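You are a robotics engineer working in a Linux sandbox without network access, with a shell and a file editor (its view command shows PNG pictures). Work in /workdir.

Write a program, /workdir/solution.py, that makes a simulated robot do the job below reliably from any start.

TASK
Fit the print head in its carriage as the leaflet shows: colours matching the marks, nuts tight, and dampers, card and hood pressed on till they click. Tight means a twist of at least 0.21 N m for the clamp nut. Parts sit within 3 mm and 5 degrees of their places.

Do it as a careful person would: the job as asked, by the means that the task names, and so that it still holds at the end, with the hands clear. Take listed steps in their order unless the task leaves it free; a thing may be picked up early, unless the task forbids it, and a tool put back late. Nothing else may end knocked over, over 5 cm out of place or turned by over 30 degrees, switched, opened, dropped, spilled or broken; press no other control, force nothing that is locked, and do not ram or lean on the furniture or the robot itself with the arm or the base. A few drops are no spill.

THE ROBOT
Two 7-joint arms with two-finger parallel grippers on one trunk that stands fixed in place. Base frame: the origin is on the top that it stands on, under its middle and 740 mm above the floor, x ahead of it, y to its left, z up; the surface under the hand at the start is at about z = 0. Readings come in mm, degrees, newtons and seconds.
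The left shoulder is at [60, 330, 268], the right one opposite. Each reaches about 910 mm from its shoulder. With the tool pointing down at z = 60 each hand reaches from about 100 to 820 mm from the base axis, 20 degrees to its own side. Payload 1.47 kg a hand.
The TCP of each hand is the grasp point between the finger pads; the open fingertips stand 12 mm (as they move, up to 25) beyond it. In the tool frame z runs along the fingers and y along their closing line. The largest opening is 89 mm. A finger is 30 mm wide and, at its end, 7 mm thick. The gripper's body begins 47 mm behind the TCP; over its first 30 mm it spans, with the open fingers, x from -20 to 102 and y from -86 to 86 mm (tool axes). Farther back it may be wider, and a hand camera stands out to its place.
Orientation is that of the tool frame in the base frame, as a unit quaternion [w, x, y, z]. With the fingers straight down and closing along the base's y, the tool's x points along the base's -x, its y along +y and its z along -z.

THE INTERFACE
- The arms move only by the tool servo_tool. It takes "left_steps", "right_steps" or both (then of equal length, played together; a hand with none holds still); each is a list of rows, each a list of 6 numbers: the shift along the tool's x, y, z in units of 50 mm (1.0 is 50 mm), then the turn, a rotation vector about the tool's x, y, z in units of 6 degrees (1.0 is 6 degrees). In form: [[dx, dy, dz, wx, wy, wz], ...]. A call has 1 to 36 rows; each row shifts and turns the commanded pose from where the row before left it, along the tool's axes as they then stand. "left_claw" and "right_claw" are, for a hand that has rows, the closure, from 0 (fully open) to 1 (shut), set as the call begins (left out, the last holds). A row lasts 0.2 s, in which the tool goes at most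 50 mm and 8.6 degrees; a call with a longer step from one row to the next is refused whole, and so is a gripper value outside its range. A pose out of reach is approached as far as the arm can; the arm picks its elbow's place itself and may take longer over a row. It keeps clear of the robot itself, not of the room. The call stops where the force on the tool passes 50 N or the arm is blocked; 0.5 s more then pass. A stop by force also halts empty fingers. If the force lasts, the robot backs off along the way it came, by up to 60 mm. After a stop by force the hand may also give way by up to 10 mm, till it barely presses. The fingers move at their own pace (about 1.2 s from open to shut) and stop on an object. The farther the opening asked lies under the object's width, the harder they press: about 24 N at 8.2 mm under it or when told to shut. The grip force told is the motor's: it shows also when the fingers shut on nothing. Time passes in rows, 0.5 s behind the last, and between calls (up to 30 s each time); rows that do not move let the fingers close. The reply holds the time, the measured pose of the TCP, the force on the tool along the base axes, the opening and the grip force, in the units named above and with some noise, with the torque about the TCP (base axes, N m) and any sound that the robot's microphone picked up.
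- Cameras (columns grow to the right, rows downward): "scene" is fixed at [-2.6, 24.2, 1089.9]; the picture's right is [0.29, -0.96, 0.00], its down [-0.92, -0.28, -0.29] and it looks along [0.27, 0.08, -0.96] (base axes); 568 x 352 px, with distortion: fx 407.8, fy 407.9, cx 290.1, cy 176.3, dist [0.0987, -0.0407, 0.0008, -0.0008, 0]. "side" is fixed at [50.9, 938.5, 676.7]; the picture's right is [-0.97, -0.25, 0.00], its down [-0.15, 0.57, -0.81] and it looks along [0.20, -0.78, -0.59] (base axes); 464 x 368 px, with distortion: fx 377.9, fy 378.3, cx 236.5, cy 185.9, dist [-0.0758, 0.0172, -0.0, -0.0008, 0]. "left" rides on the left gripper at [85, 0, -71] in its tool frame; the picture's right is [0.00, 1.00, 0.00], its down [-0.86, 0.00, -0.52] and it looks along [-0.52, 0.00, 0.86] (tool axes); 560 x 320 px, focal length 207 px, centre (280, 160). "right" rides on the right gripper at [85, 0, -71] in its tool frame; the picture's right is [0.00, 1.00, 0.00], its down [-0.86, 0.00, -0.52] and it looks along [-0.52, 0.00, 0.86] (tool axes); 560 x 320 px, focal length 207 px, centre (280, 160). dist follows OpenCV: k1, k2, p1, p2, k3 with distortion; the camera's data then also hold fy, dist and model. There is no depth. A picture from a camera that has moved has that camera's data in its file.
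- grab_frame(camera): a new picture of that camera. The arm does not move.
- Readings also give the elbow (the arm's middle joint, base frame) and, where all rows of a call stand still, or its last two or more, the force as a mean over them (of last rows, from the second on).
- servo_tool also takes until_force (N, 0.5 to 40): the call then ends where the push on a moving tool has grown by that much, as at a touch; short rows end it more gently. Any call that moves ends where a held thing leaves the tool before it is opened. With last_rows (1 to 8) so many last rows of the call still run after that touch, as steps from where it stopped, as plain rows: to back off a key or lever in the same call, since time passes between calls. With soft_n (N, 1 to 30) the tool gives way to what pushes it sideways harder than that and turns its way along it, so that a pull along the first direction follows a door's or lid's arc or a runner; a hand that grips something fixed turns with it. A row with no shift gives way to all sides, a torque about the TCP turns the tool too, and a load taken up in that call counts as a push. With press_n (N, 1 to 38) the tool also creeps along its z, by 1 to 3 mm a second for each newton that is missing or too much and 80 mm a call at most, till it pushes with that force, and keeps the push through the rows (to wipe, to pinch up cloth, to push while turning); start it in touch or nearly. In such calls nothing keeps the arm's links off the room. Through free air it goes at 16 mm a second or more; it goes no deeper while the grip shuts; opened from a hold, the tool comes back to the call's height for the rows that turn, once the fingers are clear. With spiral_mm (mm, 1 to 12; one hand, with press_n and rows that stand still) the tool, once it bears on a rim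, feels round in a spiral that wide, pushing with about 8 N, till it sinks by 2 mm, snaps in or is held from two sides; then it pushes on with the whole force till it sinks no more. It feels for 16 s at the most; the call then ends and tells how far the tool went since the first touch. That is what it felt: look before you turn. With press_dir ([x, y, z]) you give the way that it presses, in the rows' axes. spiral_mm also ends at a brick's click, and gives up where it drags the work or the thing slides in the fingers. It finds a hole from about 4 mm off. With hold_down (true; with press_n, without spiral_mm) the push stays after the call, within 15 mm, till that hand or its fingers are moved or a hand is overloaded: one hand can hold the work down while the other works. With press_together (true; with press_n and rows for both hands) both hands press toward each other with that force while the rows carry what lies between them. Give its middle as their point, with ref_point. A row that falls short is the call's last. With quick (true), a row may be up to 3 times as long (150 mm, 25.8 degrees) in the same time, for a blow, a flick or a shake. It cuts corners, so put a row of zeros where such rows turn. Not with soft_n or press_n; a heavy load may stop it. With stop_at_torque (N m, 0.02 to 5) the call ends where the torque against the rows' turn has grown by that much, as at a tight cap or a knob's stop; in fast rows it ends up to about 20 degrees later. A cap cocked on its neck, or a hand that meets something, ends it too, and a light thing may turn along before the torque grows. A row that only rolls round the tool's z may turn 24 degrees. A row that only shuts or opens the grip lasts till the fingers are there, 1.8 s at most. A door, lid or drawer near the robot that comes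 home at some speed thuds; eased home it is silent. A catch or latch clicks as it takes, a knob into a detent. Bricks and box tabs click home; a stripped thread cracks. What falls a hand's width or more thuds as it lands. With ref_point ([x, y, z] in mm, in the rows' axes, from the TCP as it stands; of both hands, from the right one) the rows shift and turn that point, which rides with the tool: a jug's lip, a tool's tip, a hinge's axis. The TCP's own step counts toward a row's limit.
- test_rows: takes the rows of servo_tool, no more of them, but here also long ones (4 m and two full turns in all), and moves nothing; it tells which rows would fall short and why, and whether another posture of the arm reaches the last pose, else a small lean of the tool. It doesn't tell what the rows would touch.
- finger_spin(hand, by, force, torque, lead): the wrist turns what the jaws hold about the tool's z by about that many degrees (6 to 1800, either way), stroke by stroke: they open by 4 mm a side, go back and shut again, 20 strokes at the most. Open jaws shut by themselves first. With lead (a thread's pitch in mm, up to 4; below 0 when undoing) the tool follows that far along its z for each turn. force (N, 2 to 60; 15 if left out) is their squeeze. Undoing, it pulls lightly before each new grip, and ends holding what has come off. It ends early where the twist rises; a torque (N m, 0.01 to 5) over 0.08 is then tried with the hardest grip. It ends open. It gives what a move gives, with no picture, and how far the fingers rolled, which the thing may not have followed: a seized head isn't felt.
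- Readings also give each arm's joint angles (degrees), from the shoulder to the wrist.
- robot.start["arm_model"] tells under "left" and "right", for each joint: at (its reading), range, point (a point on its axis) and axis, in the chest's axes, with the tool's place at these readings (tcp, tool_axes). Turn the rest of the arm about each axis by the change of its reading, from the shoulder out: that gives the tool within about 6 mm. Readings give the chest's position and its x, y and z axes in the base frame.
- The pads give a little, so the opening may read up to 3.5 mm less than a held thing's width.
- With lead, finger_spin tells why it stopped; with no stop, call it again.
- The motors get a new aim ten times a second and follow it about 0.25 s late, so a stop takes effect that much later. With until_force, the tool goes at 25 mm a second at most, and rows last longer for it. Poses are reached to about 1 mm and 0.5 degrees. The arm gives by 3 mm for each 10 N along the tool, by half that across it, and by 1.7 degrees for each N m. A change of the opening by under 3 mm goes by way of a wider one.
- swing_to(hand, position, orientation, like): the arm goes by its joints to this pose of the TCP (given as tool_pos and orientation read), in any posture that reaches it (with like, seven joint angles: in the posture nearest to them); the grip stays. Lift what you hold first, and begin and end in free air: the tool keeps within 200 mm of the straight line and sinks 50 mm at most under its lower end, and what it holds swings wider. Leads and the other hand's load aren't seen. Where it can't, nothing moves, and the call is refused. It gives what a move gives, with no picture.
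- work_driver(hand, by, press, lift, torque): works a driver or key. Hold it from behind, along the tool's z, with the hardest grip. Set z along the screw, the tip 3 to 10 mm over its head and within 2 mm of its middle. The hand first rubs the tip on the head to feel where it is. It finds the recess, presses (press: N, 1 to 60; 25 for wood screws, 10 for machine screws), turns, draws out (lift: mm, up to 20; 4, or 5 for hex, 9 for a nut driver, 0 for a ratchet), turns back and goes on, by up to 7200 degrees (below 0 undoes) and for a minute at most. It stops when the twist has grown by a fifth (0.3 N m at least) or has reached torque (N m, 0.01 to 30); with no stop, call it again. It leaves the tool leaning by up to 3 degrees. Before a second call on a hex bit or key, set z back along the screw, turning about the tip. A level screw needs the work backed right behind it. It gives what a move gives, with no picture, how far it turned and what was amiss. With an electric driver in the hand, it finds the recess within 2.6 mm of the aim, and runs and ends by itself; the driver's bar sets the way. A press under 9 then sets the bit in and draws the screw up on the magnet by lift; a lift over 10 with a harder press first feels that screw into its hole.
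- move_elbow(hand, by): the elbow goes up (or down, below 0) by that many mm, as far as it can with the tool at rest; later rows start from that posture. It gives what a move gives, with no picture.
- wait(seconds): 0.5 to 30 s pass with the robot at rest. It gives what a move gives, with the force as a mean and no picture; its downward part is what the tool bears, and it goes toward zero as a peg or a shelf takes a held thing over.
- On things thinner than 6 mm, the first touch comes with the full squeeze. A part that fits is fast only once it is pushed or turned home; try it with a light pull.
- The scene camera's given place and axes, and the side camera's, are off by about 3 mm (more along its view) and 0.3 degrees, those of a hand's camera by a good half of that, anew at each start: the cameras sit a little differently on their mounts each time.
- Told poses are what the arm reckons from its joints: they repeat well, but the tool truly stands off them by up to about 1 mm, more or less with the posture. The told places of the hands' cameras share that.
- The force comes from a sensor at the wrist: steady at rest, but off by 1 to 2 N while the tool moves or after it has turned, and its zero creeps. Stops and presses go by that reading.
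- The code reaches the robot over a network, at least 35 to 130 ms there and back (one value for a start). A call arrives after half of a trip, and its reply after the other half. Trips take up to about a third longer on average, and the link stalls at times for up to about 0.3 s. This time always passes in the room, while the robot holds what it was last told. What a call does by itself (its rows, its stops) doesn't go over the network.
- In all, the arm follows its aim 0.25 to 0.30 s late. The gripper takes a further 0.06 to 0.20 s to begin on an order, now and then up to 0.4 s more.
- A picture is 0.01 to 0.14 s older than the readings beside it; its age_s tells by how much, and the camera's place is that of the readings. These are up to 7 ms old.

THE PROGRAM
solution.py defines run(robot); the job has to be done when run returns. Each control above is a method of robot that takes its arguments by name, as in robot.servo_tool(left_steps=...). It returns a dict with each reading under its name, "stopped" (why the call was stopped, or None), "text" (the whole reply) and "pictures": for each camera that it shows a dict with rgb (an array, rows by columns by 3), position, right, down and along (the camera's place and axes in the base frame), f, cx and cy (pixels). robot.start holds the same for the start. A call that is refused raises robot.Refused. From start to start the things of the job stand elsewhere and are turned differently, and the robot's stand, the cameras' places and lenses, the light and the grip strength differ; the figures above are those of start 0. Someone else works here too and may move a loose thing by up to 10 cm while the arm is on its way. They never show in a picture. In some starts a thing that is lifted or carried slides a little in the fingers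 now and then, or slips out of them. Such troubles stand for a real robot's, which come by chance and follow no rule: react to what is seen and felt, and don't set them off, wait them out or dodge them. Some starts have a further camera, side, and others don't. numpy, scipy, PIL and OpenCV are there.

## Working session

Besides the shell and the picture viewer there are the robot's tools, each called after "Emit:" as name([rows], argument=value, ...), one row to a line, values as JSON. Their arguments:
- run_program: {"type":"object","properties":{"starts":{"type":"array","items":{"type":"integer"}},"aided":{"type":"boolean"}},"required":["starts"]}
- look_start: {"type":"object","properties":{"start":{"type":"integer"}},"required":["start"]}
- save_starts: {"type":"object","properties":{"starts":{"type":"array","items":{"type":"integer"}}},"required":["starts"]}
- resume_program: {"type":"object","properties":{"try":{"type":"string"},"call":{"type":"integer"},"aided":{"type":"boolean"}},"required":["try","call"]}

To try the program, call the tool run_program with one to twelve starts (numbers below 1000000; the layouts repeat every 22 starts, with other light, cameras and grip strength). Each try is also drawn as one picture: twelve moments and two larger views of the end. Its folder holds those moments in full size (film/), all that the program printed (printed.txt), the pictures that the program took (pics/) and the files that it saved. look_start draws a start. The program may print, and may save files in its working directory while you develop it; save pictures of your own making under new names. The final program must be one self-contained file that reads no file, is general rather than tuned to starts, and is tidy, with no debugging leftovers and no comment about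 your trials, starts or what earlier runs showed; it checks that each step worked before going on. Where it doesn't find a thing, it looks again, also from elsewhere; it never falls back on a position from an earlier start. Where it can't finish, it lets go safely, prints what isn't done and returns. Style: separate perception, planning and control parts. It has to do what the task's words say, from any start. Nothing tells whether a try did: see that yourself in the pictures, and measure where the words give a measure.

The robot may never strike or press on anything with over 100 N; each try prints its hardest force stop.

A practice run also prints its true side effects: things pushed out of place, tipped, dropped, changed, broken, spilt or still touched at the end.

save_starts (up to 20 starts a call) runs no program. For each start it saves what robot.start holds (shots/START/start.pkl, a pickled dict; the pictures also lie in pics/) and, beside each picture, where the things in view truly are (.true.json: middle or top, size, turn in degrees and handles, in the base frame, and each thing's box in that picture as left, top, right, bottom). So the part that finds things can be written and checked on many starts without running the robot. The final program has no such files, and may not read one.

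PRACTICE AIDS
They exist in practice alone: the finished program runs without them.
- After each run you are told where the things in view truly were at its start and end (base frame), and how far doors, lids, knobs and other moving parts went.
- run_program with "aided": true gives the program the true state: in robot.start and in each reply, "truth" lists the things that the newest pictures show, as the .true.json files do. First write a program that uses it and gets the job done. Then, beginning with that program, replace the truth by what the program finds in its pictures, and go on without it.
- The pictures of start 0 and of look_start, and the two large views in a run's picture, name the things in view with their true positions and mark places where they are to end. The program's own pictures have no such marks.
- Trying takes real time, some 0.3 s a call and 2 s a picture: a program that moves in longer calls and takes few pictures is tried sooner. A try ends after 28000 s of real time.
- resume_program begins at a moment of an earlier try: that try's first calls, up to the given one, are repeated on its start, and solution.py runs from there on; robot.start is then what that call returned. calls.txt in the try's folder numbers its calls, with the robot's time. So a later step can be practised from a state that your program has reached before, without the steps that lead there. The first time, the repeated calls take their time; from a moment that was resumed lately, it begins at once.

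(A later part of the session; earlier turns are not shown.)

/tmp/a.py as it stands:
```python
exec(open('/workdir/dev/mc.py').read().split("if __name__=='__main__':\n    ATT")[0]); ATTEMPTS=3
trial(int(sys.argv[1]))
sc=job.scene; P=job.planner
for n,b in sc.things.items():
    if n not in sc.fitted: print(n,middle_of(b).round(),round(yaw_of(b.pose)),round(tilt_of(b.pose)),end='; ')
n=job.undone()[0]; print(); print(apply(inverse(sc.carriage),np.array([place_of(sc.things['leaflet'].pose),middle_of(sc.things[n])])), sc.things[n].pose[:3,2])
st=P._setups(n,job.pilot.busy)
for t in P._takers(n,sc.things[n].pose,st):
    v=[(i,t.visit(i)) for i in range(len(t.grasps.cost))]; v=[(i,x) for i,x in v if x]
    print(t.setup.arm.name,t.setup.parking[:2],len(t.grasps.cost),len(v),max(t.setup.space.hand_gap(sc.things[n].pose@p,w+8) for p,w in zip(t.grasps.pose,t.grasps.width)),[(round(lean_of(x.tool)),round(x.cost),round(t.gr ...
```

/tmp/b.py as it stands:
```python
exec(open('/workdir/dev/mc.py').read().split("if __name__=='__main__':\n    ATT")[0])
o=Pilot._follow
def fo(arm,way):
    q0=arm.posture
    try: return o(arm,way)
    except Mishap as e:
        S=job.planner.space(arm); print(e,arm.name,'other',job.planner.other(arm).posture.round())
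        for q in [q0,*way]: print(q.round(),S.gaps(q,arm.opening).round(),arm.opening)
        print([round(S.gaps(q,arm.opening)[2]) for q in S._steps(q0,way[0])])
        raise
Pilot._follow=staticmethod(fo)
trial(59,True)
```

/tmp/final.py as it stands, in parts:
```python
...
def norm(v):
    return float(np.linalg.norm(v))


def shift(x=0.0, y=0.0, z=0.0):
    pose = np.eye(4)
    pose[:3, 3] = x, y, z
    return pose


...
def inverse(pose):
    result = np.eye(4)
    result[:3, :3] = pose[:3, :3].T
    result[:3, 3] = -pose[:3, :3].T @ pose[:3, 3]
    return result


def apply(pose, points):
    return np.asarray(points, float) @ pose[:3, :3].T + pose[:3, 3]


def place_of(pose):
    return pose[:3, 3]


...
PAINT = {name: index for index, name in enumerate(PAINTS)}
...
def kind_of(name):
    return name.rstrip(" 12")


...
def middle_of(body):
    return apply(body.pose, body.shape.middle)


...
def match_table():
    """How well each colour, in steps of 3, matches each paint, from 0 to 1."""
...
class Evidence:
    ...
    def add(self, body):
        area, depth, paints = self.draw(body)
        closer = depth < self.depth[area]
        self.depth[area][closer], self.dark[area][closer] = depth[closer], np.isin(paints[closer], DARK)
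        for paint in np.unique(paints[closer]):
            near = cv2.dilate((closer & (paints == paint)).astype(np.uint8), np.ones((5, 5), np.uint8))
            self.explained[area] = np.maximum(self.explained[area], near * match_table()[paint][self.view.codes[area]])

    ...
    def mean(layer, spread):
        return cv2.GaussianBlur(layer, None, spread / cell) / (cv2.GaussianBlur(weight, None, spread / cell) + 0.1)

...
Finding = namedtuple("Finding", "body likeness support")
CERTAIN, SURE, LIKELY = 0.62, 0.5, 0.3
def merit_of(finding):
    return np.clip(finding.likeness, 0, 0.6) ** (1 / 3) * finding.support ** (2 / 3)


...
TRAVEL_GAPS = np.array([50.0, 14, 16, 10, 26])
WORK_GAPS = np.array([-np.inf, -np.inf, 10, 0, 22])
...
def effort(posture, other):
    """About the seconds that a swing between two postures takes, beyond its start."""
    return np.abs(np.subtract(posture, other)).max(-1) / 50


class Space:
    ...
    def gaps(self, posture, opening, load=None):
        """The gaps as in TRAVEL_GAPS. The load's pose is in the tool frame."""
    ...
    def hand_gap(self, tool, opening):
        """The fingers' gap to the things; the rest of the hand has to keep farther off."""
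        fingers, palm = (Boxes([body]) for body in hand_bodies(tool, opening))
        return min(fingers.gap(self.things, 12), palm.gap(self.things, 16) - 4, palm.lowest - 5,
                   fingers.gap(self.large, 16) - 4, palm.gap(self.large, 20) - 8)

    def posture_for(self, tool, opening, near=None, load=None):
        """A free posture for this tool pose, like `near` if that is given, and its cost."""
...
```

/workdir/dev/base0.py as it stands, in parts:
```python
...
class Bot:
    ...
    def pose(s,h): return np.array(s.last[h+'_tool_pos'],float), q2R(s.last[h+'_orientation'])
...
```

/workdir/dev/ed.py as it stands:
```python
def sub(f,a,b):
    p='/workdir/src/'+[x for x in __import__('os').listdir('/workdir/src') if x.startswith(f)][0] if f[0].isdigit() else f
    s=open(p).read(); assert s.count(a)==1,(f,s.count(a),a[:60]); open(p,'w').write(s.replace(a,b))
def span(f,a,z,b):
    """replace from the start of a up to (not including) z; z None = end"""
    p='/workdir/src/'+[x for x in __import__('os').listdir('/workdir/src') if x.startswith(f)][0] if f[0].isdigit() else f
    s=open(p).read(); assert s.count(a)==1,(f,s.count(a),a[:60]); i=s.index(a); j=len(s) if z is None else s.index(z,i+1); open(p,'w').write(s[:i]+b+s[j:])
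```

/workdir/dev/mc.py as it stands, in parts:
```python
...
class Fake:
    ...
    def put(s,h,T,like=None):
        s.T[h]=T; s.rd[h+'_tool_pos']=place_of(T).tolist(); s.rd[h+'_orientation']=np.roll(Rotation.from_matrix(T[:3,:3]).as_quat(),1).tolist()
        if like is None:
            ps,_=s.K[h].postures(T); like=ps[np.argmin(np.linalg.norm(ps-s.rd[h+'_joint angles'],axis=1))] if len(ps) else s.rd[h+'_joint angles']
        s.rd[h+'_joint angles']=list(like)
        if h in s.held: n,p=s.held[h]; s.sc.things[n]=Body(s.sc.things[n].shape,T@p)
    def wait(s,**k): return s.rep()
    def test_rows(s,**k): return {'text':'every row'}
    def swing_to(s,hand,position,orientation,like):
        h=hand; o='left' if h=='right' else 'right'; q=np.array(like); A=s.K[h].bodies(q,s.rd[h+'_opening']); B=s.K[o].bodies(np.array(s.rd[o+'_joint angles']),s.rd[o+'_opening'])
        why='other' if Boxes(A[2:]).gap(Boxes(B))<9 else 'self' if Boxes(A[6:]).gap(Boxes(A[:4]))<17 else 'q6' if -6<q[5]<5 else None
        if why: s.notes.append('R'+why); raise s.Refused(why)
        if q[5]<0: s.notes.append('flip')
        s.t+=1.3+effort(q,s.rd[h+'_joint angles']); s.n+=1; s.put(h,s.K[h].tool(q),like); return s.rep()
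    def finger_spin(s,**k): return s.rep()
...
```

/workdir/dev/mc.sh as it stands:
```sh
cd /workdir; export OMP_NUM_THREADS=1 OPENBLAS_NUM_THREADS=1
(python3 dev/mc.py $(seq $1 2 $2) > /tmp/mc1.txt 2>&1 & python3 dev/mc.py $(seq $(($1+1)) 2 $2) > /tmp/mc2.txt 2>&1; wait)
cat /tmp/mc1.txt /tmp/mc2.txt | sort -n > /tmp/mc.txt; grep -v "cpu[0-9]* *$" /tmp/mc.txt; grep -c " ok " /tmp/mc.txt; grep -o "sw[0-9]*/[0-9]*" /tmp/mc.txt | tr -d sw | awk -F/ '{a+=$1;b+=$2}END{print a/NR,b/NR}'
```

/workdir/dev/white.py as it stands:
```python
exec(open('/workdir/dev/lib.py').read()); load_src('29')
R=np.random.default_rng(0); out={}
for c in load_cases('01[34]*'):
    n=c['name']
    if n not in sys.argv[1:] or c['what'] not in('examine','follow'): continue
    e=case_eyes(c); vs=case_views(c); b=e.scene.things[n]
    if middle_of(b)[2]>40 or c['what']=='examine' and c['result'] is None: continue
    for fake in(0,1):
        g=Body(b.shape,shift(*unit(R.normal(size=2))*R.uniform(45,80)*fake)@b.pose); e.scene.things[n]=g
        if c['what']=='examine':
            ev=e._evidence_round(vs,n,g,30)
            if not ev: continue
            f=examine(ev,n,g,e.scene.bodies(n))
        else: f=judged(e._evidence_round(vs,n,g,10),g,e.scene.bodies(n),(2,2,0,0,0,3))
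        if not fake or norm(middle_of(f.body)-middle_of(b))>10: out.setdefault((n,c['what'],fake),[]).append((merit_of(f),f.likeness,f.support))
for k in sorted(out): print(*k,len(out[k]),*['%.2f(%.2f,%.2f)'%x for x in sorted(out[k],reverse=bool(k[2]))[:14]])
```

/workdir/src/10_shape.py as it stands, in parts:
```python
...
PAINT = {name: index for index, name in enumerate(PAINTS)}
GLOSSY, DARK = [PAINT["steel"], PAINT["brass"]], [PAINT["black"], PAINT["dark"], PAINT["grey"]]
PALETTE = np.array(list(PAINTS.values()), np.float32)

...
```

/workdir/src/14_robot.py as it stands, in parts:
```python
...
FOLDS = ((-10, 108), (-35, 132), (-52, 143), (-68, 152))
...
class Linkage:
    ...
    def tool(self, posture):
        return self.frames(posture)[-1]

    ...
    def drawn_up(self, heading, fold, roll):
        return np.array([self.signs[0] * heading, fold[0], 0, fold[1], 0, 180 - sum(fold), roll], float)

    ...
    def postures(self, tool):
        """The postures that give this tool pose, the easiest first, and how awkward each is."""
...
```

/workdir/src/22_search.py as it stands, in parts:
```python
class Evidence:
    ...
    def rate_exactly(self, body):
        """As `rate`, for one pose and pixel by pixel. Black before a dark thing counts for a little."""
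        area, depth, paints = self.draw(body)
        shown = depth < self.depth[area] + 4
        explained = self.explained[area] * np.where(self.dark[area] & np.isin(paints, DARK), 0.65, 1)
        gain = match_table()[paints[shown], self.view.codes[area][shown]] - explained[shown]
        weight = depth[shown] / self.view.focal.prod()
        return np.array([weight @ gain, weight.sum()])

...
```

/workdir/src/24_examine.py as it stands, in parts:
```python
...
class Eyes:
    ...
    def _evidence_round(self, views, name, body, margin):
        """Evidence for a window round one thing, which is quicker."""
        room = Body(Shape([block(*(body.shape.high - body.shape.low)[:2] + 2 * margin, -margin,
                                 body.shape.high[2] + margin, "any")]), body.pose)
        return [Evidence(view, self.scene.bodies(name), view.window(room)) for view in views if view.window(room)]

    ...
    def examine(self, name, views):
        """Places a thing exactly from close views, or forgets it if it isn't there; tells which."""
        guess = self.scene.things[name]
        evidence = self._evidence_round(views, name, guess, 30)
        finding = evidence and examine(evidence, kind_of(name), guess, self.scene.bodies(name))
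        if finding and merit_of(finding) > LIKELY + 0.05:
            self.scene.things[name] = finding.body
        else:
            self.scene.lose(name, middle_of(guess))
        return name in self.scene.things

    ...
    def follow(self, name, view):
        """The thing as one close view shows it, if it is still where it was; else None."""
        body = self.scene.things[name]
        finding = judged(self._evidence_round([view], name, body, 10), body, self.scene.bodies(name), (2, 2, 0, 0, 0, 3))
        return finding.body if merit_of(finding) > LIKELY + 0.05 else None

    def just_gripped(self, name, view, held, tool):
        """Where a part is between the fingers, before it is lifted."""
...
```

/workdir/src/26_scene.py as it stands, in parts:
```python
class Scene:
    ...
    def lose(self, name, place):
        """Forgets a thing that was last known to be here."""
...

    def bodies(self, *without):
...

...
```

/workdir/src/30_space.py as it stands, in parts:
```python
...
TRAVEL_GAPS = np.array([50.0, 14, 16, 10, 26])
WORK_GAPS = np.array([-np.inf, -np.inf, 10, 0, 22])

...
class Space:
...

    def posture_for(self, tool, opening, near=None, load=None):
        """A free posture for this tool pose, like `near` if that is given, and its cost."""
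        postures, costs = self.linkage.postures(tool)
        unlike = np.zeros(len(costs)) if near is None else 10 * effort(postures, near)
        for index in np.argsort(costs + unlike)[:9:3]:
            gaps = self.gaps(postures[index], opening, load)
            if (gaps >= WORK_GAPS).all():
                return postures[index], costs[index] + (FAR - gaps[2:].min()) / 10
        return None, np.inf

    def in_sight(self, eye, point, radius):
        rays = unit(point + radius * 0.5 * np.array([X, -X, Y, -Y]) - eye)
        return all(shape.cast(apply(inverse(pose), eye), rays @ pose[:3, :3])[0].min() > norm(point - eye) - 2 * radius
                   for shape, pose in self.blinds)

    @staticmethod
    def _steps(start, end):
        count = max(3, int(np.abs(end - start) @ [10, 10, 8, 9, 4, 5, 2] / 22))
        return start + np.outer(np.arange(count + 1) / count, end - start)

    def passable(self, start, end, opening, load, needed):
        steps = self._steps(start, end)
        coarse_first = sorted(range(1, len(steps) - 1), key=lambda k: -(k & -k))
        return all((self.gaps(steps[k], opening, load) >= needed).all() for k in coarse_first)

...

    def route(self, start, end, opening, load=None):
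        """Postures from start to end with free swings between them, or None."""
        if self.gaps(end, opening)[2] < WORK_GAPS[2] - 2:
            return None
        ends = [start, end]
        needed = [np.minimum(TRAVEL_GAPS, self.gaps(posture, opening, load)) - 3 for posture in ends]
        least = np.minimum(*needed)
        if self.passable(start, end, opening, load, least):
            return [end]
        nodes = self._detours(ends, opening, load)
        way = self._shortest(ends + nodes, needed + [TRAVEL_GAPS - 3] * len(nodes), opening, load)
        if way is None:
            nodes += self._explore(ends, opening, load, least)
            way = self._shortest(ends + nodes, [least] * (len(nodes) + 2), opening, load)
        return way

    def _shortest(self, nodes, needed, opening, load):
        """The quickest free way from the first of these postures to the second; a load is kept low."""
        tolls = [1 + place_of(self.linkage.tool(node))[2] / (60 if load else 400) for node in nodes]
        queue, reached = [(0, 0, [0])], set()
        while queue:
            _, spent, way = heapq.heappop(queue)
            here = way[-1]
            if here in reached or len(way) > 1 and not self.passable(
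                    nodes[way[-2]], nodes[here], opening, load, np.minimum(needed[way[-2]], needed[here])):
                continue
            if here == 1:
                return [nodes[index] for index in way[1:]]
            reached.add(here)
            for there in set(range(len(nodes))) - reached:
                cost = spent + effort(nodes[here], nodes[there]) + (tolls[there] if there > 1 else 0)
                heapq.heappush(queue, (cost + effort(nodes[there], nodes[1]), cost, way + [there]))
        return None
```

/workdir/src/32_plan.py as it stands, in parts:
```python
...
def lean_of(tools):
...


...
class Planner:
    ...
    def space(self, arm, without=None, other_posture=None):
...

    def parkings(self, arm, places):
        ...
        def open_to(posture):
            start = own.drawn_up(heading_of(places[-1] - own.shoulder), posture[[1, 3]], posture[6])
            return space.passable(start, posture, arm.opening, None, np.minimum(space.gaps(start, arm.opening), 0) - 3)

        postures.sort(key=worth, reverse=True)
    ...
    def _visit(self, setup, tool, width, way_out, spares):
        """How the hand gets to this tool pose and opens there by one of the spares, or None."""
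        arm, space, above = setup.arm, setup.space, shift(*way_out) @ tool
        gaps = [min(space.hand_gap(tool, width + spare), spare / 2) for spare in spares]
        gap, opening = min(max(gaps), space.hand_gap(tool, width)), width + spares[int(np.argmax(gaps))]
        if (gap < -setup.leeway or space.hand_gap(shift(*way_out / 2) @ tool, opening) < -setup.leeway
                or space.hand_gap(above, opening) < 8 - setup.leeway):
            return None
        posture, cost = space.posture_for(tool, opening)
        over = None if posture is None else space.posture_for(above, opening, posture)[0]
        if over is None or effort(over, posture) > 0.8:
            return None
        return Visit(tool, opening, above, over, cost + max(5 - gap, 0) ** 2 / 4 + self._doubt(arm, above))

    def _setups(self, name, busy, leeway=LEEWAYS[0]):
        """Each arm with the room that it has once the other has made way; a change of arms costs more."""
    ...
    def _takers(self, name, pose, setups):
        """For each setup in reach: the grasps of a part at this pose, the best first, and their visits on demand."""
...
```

```bash
cd /workdir && export OMP_NUM_THREADS=1 OPENBLAS_NUM_THREADS=1 && python3 - <<'E'
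exec(open('/workdir/dev/ed.py').read())
sub('22','''        """As `rate`, for one pose and pixel by pixel. Black before a dark thing counts for a little."""''','''        """As `rate`, for one pose and pixel by pixel. Black on dark and pale on the bench count for a little."""''')
sub('22','''        gain = match_table()[paints[shown]''','''        explained -= 0.2 * self.bench[area] * np.isin(paints, PALE)
        gain = match_table()[paints[shown]''')
sub('10','''GLOSSY, DARK = [PAINT["steel"], PAINT["brass"]], [PAINT["black"], PAINT["dark"], PAINT["grey"]]
''','''GLOSSY = [PAINT["steel"], PAINT["brass"]]
DARK = [PAINT["black"], PAINT["dark"], PAINT["grey"]]
PALE = [PAINT["white"], PAINT["glass"]]
''')
sub('24','''        """The thing as one close view shows it, if it is still where it was; else None."""''','''        """The thing as one close view shows it, or as known if that is unclear; None if it has gone."""''')
sub('24','''        return finding.body if merit_of(finding) > LIKELY + 0.05 else None

    def just''','''        if finding.likeness < 0:
            return None
        return finding.body if merit_of(finding) > LIKELY + 0.05 else body

    def just''')
E
python3 /tmp/a.py 108 | tail -7 | cut -c1-200; while pgrep -f collect.py >/dev/null; do sleep 5; done; ls runs/01[34]*/cases.pkl | wc -l
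```

```text
 [166.98 188.8    6.95]] [ 0.73 -0.68  0.  ]
right [ 20. -35.] 122 0 -3.3890415677228845 []
right [100. -52.] 122 0 -3.3890415677228845 []
left [120. -52.] 122 0 -3.3890415677228845 []
right [140. -52.] 122 0 -3.3890415677228845 []
left [-40. -35.] 122 0 -3.3890415677228845 []
left [-80. -35.] 122 0 -3.3890415677228845 []
20
```

```bash
cd /workdir && export OMP_NUM_THREADS=1 OPENBLAS_NUM_THREADS=1 && cat >> /tmp/a.py <<'E'
t=P._takers(n,sc.things[n].pose,P._setups(n,job.pilot.busy,5))[0]; S=t.setup.space
for p,w in zip(t.grasps.pose,t.grasps.width):
    T=sc.things[n].pose@p
    if S.hand_gap(T,w+8)>-6:
        ps,_=S.linkage.postures(T); print(round(lean_of(T)),S.hand_gap(T,w+8).round(1),S.hand_gap(T@shift(z=-60),w+8),[S.gaps(q,w+8).round() for q in ps[:1]])
E
python3 /tmp/a.py 108 | tail -7 | cut -c1-200 & python3 dev/white.py white hood | cut -c1-200; wait
```

```text
15 -4.4 12 [array([ 7., 40.,  4., 40., 40.])]
15 -4.4 12 [array([ 7., 40.,  4., 40., 40.])]
15 -5.2 12 [array([ 7., 40.,  3., 40., 40.])]
15 -5.3 12 [array([ 6., 40.,  3., 40., 40.])]
15 -4.8 12 [array([ 6., 40.,  3., 40., 40.])]
15 -5.3 12 [array([ 6., 40.,  3., 40., 40.])]
15 -4.8 12 [array([ 6., 40.,  3., 40., 40.])]
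hood examine 0 26 0.47(0.18,0.75) 0.55(0.67,0.53) 0.58(0.54,0.60) 0.58(0.77,0.58) 0.60(0.34,0.80) 0.61(0.29,0.89) 0.62(0.66,0.62) 0.63(0.63,0.65) 0.66(0.68,0.69) 0.67(0.70,0.70) 0.67(0.60,0.71) 0.67(0
hood examine 1 21 0.54(0.56,0.53) 0.51(0.58,0.48) 0.48(0.47,0.49) 0.40(0.31,0.46) 0.36(0.27,0.41) 0.31(0.23,0.36) 0.30(0.34,0.29) 0.30(0.18,0.38) 0.27(0.22,0.29) 0.19(0.47,0.13) 0.14(0.26,0.10) 0.11(0
hood follow 0 17 0.00(-0.76,0.00) 0.51(0.63,0.47) 0.51(0.67,0.47) 0.53(0.81,0.50) 0.55(0.54,0.56) 0.58(0.82,0.58) 0.59(0.77,0.58) 0.59(0.75,0.59) 0.60(0.76,0.60) 0.61(0.76,0.61) 0.62(0.77,0.62) 0.66(0
hood follow 1 17 0.10(0.03,0.17) 0.09(0.17,0.07) 0.07(0.04,0.09) 0.00(-0.16,0.11) 0.00(-0.30,0.01) 0.00(-0.42,0.18) 0.00(-0.51,0.13) 0.00(-0.59,0.13) 0.00(-0.61,0.09) 0.00(-0.62,0.16) 0.00(-0.68,0.17)
white examine 0 46 0.37(0.32,0.40) 0.43(0.19,0.66) 0.46(0.77,0.40) 0.47(0.46,0.47) 0.47(0.44,0.48) 0.47(0.64,0.41) 0.47(0.42,0.50) 0.47(0.57,0.43) 0.48(0.38,0.53) 0.48(0.45,0.50) 0.48(0.38,0.54) 0.49(
white examine 1 46 0.14(0.05,0.23) 0.08(0.04,0.13) 0.00(-0.28,0.08) 0.00(-0.33,0.18) 0.00(-0.46,0.06) 0.00(-0.52,0.03) 0.00(-0.52,0.13) 0.00(-0.53,0.03) 0.00(-0.56,0.04) 0.00(-0.56,0.02) 0.00(-0.57,0.
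white follow 0 36 0.29(0.34,0.27) 0.30(0.37,0.27) 0.32(0.26,0.35) 0.32(0.37,0.30) 0.33(0.24,0.38) 0.33(0.70,0.25) 0.36(0.71,0.28) 0.47(0.45,0.49) 0.48(0.62,0.43) 0.48(0.28,0.63) 0.49(0.48,0.50) 0.50(0
white follow 1 36 0.00(-0.39,0.21) 0.00(-0.44,0.27) 0.00(-0.51,0.06) 0.00(-0.56,0.02) 0.00(-0.57,0.10) 0.00(-0.57,0.05) 0.00(-0.58,0.04) 0.00(-0.58,0.04) 0.00(-0.59,0.08) 0.00(-0.61,0.02) 0.00(-0.61,0
```

```bash
cd /workdir && export OMP_NUM_THREADS=1 OPENBLAS_NUM_THREADS=1 && python3 - <<'E'
exec(open('/workdir/dev/ed.py').read())
sub('30','WORK_GAPS = np.array([-np.inf, -np.inf, 10, 0, 22])','WORK_GAPS = np.array([-np.inf, -np.inf, 13, 3, 25])')
sub('30','near=None, load=None):','near=None, load=None, leeway=0):')
sub('30','(gaps >= WORK_GAPS).all()','(gaps >= WORK_GAPS - 2 * leeway).all()')
sub('30','WORK_GAPS[2] - 2:','WORK_GAPS[2] - 5:')
sub('32','space.posture_for(tool, opening)','space.posture_for(tool, opening, leeway=setup.leeway)')
sub('24','''        guess = self.scene.things[name]
        evidence = self._evidence_round(views, name, guess, 30)
        finding = evidence and examine(evidence, kind_of(name), guess, self.scene.bodies(name))
        if finding and merit_of(finding) > LIKELY + 0.05:
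            self.scene.things[name] = finding.body
        else:
            self.scene.lose(name, middle_of(guess))
''','''        finding = Finding(self.scene.things[name], 0, 0)
        for _ in range(3):
            guess = finding.body
            evidence = self._evidence_round(views, name, guess, 30)
            finding = examine(evidence, kind_of(name), guess, self.scene.bodies(name)) if evidence else finding
            if finding.likeness <= 0 or norm(middle_of(finding.body) - middle_of(guess)) < 8:
                break
        if merit_of(finding) > LIKELY + 0.03:
            self.scene.things[name] = finding.body
        else:
            self.scene.lose(name, middle_of(self.scene.things[name]))
''')
sub('dev/white.py','''            f=examine(ev,n,g,e.scene.bodies(n))
''','''            e.examine(n,vs); f=LAST[0]
''')
sub('dev/white.py','''R=np''','''LAST=[0]; _ex=examine
def examine(*a): LAST[0]=_ex(*a); return LAST[0]
R=np''')
E
sed -i 's/trial(59,True)/ATTEMPTS=2; trial(145,True)/' /tmp/b.py; (python3 dev/mc.py 108; python3 /tmp/b.py | tail -9) & python3 dev/white.py head frame hood card | grep " 1 " | cut -c1-200; wait
```

```text
108 ok sw78/205s cpu29 wh>R26 wh>R18  
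swing_to was refused: other left other [ 60. -52.   0. 143.   0.  89.  16.]
[ 99.  18.  -6. 124.  16.  24. 148.] [58. 38.  5. 40. 40.] 28.0
[ 98.   5.  -4. 134.  16.  45.  85.] [73. 14. 10. 40. 40.] 28.0
[101. -20. -10. 135.  14.  55.  77.] [219.  40.   6.  40.  40.] 28.0
[ 77. -70. -22. 164.  31.  73.  97.] [219.  40.  40.  40.  40.] 28.0
[-10.  11.   5. 129.  18.  47.  56.] [58. 40. 40. 40. 40.] 28.0
[5, 6, 6, 7, 7, 8, 8, 9, 10, 10, 11, 11, 12, 13, 13, 14, 15, 15, 16, 15, 15, 10]
Trying again: swing_to was refused: other.
145 FAIL the nut 2 could not be fitted sw81/199s cpu38 nu>L12 nu>L10 Rother*8 
card examine 1 31 0.00(-0.21,0.13) 0.00(-0.54,0.04) 0.00(-0.61,0.06) 0.00(-0.78,0.03) 0.00(-0.79,0.02) 0.00(-0.79,0.02) 0.00(-0.80,0.06) 0.00(-0.80,0.12) 0.00(-0.83,0.04) 0.00(-0.83,0.03) 0.00(-0.83,0
card follow 1 34 0.00(-0.13,0.00) 0.00(-0.18,0.00) 0.00(-0.21,0.00) 0.00(-0.39,0.18) 0.00(-0.40,0.57) 0.00(-0.53,0.18) 0.00(-0.63,0.38) 0.00(-0.63,0.00) 0.00(-0.69,0.02) 0.00(-0.72,0.03) 0.00(-0.73,0.
frame examine 1 5 0.68(0.92,0.72) 0.00(-0.83,0.06) 0.00(-0.89,0.01) 0.00(-0.91,0.02) 0.00(-0.94,0.00)
frame follow 1 24 0.00(-0.05,0.27) 0.00(-0.06,0.04) 0.00(-0.09,0.16) 0.00(-0.15,0.06) 0.00(-0.29,0.01) 0.00(-0.36,0.03) 0.00(-0.39,0.07) 0.00(-0.41,0.06) 0.00(-0.49,0.05) 0.00(-0.51,0.05) 0.00(-0.51,0
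head examine 1 10 0.28(0.26,0.30) 0.00(-0.00,0.23) 0.00(-0.44,0.04) 0.00(-0.68,0.00) 0.00(-0.72,0.05) 0.00(-0.79,0.03) 0.00(-0.92,0.00) 0.00(-0.94,0.00) 0.00(-0.94,0.00) 0.00(-0.94,0.00)
head follow 1 43 0.09(0.10,0.09) 0.00(-0.06,0.06) 0.00(-0.09,0.09) 0.00(-0.13,0.11) 0.00(-0.13,0.11) 0.00(-0.13,0.04) 0.00(-0.17,0.09) 0.00(-0.21,0.08) 0.00(-0.24,0.01) 0.00(-0.25,0.07) 0.00(-0.28,0.0
hood examine 1 9 0.17(0.07,0.27) 0.00(-0.38,0.02) 0.00(-0.50,0.02) 0.00(-0.50,0.05) 0.00(-0.51,0.07) 0.00(-0.53,0.15) 0.00(-0.59,0.04) 0.00(-0.60,0.06) 0.00(-0.65,0.05)
hood follow 1 17 0.07(0.10,0.05) 0.00(-0.03,0.02) 0.00(-0.37,0.01) 0.00(-0.45,0.06) 0.00(-0.47,0.08) 0.00(-0.52,0.20) 0.00(-0.55,0.02) 0.00(-0.57,0.14) 0.00(-0.60,0.18) 0.00(-0.64,0.06) 0.00(-0.68,0.1
```

```bash
cd /workdir && export OMP_NUM_THREADS=1 OPENBLAS_NUM_THREADS=1 && cp -r src /tmp/src_bak && python3 - <<'E'
exec(open('/workdir/dev/ed.py').read())
sub('24','if finding.likeness < 0:\n            return None','if finding.likeness < 0.12:\n            return None')
span('30','    @staticmethod\n    def _steps',None,'''    def route(self, start, end, opening, load=None):
        """Postures from start to end with free swings between them, or None."""
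        if self.gaps(end, opening)[2] < WORK_GAPS[2] - 5:
            return None
        return Journey(self, start, end, opening, load).route() or Journey(self, start, end, opening, load, 0).route()


class Journey:
    """The search for a way between two postures.

    Where these are cramped, the gaps to keep start as narrow, and widen by so much for each second away from them.
    """

    def __init__(self, space, start, end, opening, load=None, widening=10):
        self.space, self.linkage, self.ends = space, space.linkage, [start, end]
        self.opening, self.load, self.widening = opening, load, widening
        self.end_gaps = [space.gaps(posture, opening, load) for posture in self.ends]

    def free(self, posture):
        narrowed = [gaps + self.widening * effort(posture, end) for gaps, end in zip(self.end_gaps, self.ends)]
        needed = np.min([TRAVEL_GAPS, *narrowed], axis=0) - 3
        return (self.space.gaps(posture, self.opening, self.load) >= needed).all()

    @staticmethod
    def _steps(start, end):
        count = max(3, int(np.abs(end - start) @ [10, 10, 8, 9, 4, 5, 2] / 22))
        return start + np.outer(np.arange(count + 1) / count, end - start)

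    def passable(self, start, end):
        steps = self._steps(start, end)
        coarse_first = sorted(range(1, len(steps) - 1), key=lambda k: -(k & -k))
        return all(self.free(steps[k]) for k in coarse_first)

    def _detours(self):
        """Postures to pass through: each end raised, and the arm drawn up at the ends and between them."""
        headings, postures = [self.linkage.heading(end) for end in self.ends], []
        for end, heading in zip(self.ends, headings):
            raised = [shift(z=rise) @ self.linkage.tool(end) for rise in (35, 80, 170)]
            postures += [self.space.posture_for(tool, self.opening, end, self.load)[0] for tool in raised]
            postures += [self.linkage.drawn_up(each, fold, end[6])
                         for each in (heading, np.mean(headings)) for fold in FOLDS]
            postures.append(np.r_[self.linkage.drawn_up(heading, FOLDS[0], 0)[:4], end[4:]])
        return [posture for posture in postures if posture is not None and self.free(posture)]

    def _explore(self):
        """Grows random ways from both ends till two meet, and gives the postures on them."""
        random, trees = np.random.default_rng(0), [[[end]] for end in self.ends]
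        headings = [self.linkage.heading(end) for end in self.ends]
        for _ in range(500):
            near = trees[0][random.integers(len(trees[0]))][-1]
            heading = random.uniform(min(headings) - 40, max(headings) + 40)
            far = self.linkage.drawn_up(heading, random.choice(FOLDS), random.uniform(-170, 170))
            aim = near + (far - near) * random.choice([0, 0.5, 1]) + random.normal(0, 20, 7)
            aim = np.clip(aim, self.linkage.limits[0] + 5, self.linkage.limits[1] - 5)
            for tree in trees:
                way = min(tree, key=lambda way: norm(way[-1] - aim))
                steps = self._steps(way[-1], aim)
                reached = len(list(itertools.takewhile(self.free, steps[1:])))
                aim = steps[reached]
                tree.append(way + [aim] if reached else way)
            if reached == len(steps) - 1:
                return trees[0][-1][1:] + trees[1][-1][1:-1]
            trees.reverse()
        return []

    def _shortest(self, stops):
        """The quickest free way through any of these postures, or None. A load is kept low."""
        nodes = self.ends + stops
        tolls = [0, 0] + [1 + place_of(self.linkage.tool(stop))[2] / (60 if self.load else 400) for stop in stops]
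        queue, reached = [(0, 0, [0])], set()
        while queue:
            _, spent, way = heapq.heappop(queue)
            here = way[-1]
            if here in reached or len(way) > 1 and not self.passable(nodes[way[-2]], nodes[here]):
                continue
            if here == 1:
                return [nodes[index] for index in way[1:]]
            reached.add(here)
            for there in set(range(len(nodes))) - reached:
                cost = spent + effort(nodes[here], nodes[there]) + tolls[there]
                heapq.heappush(queue, (cost + effort(nodes[there], nodes[1]), cost, way + [there]))
        return None

    def route(self):
        if self.passable(*self.ends):
            return self.ends[1:]
        detours = self._detours()
        return self._shortest(detours) or self._shortest(detours + self._explore())
''')
sub('32','''            return space.passable(start, posture, arm.opening, None, np.minimum(space.gaps(start, arm.opening), 0) - 3)
''','''            return Journey(space, start, posture, arm.opening, widening=0).passable(start, posture)
''')
sub('dev/mc.py',"        if q[5]<0: s.notes.append('flip')\n","""        if h in s.held:
            pts=np.array([place_of(s.K[h].tool(p)) for p in np.linspace(s.rd[h+'_joint angles'],q,12)]); loc=apply(inverse(s.sc.carriage),pts); (x0,x1),(y0,y1)=job.scene.footing
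            if pts[:,2].max()>260: s.notes.append('hi%d'%(pts[:,2].max()//100))
            if min(loc[:,0].min()-x0,x1-loc[:,0].max(),loc[:,1].min()-y0)<-10: s.notes.append('edge')
""")
E
(sh dev/mc.sh 0 43; python3 dev/mc.py 145 & python3 dev/mc.py 65 59; wait) > /tmp/mcout.txt 2>&1; cat /tmp/mcout.txt
```

```text
Still running in the background as job /tmp/bash_jobs.1000/267220c3d3ca (pid 6666).
```

```bash
cd /workdir; cat /tmp/mcout.txt | tail -80; cat /tmp/bash_jobs.1000/267220c3d3ca/stdout | tail -40; cat /tmp/bash_jobs.1000/267220c3d3ca/stderr | tail; wc -l src/*
```

```text
0 ok sw69/185s cpu23 heL13 ye>R8 hi2*2 
1 ok sw69/183s cpu21 ma>R11  
2 ok sw80/213s cpu27 ma>R2 ma>R17 wh>R9 edge*2 
4 ok sw79/200s cpu20 he>L9 hi3*2 
5 ok sw72/185s cpu21 he>R13  
6 ok sw80/213s cpu36 ma>L4 hi3*2 
7 ok sw89/223s cpu24 heL12 ye>R7 ye>R20 hi3*2 edge*2 
8 ok sw92/240s cpu48 cy>L9 ma>L3 ma>L16 wh>R6 hi3*2 
10 ok sw68/195s cpu15 heL15  
11 ok sw81/209s cpu42 wh>R10 hi2 hi3 
13 ok sw116/301s cpu51 heR12 nu>R9 cy>L3 cy>L18 ye>R4 ye>L6 ye>L16 hi3*6 edge*5 
14 ok sw76/204s cpu32 nu>R10 ye>R6  
15 ok sw93/238s cpu54 nu>R11 wh>L7 ca>L9 hi3*5 hi2*2 
17 ok sw79/200s cpu34 bl>R5  
19 ok sw71/196s cpu28 nu>R10  
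22 ok sw75/201s cpu16 ma>L12  
24 ok sw71/181s cpu22 ma>R4  
25 ok sw72/199s cpu19 ho>L12  
26 ok sw71/188s cpu16 cy>L10  
28 ok sw102/254s cpu58 cy>R6 ma>R7 wh>R8 hi3*12 
29 ok sw78/197s cpu24 ho>R12 hi2*2 
30 ok sw88/244s cpu47 nu>L13 ma>L10 wh>L5 hi3*2 
31 ok sw95/234s cpu26 cy>R3 cy>R17 ye>L6 ye>L17  
32 ok sw81/212s cpu27 bl>L10 cy>R8  
33 ok sw86/227s cpu43 wh>R9 edge*2 hi2*2 
35 ok sw78/204s cpu34 wh>R6 hi3*2 
36 ok sw82/218s cpu36 nu>R7 bl>L10 hi3*2 
37 ok sw97/252s cpu47 bl>L15 cy>L18 hi2*3 edge*2 hi3*3 
38 ok sw72/193s cpu20 nu>R11  
39 ok sw99/256s cpu41 bl>R7 bl>L20 ma>L5 hi2*4 hi3*4 
40 ok sw79/200s cpu28 frR15 ye>L5 wh>L5 hi3*2 
41 ok sw103/261s cpu44 cy>L7 hi3*5 hi4*2 
42 ok sw72/176s cpu20 cy>R12  
43 ok sw78/194s cpu26 cyR14 ma>R11 hi3*2 
44
79.3182 207.295
65 ok sw91/247s cpu26 frL13 ye>R5 ye>R13 hi2*2 hi3*2 hi5*2 edge*3 
145 ok sw103/271s cpu42 nu>L12 ma>L1 hi3*2 hi2*2 
59 ok sw111/308s cpu55 ma>L13 ma>L15 wh>L4 wh>R19 ca>L8 hi3*6 hi2*2 
0 ok sw69/185s cpu23 heL13 ye>R8 hi2*2 
1 ok sw69/183s cpu21 ma>R11  
2 ok sw80/213s cpu27 ma>R2 ma>R17 wh>R9 edge*2 
4 ok sw79/200s cpu20 he>L9 hi3*2 
5 ok sw72/185s cpu21 he>R13  
6 ok sw80/213s cpu36 ma>L4 hi3*2 
7 ok sw89/223s cpu24 heL12 ye>R7 ye>R20 hi3*2 edge*2 
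8 ok sw92/240s cpu48 cy>L9 ma>L3 ma>L16 wh>R6 hi3*2 
10 ok sw68/195s cpu15 heL15  
11 ok sw81/209s cpu42 wh>R10 hi2 hi3 
13 ok sw116/301s cpu51 heR12 nu>R9 cy>L3 cy>L18 ye>R4 ye>L6 ye>L16 hi3*6 edge*5 
14 ok sw76/204s cpu32 nu>R10 ye>R6  
15 ok sw93/238s cpu54 nu>R11 wh>L7 ca>L9 hi3*5 hi2*2 
17 ok sw79/200s cpu34 bl>R5  
19 ok sw71/196s cpu28 nu>R10  
22 ok sw75/201s cpu16 ma>L12  
24 ok sw71/181s cpu22 ma>R4  
25 ok sw72/199s cpu19 ho>L12  
26 ok sw71/188s cpu16 cy>L10  
28 ok sw102/254s cpu58 cy>R6 ma>R7 wh>R8 hi3*12 
29 ok sw78/197s cpu24 ho>R12 hi2*2 
30 ok sw88/244s cpu47 nu>L13 ma>L10 wh>L5 hi3*2 
31 ok sw95/234s cpu26 cy>R3 cy>R17 ye>L6 ye>L17  
32 ok sw81/212s cpu27 bl>L10 cy>R8  
33 ok sw86/227s cpu43 wh>R9 edge*2 hi2*2 
35 ok sw78/204s cpu34 wh>R6 hi3*2 
36 ok sw82/218s cpu36 nu>R7 bl>L10 hi3*2 
37 ok sw97/252s cpu47 bl>L15 cy>L18 hi2*3 edge*2 hi3*3 
38 ok sw72/193s cpu20 nu>R11  
39 ok sw99/256s cpu41 bl>R7 bl>L20 ma>L5 hi2*4 hi3*4 
40 ok sw79/200s cpu28 frR15 ye>L5 wh>L5 hi3*2 
41 ok sw103/261s cpu44 cy>L7 hi3*5 hi4*2 
42 ok sw72/176s cpu20 cy>R12  
43 ok sw78/194s cpu26 cyR14 ma>R11 hi3*2 
44
79.3182 207.295
65 ok sw91/247s cpu26 frL13 ye>R5 ye>R13 hi2*2 hi3*2 hi5*2 edge*3 
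145 ok sw103/271s cpu42 nu>L12 ma>L1 hi3*2 hi2*2 
59 ok sw111/308s cpu55 ma>L13 ma>L15 wh>L4 wh>R19 ca>L8 hi3*6 hi2*2 
   110 src/00_head.py
   176 src/10_shape.py
    97 src/12_things.py
   120 src/14_robot.py
   280 src/20_view.py
   184 src/22_search.py
   185 src/24_examine.py
    74 src/26_scene.py
   174 src/30_space.py
   276 src/32_plan.py
   180 src/40_control.py
   204 src/42_hand.py
   130 src/50_job.py
  2190 total
```

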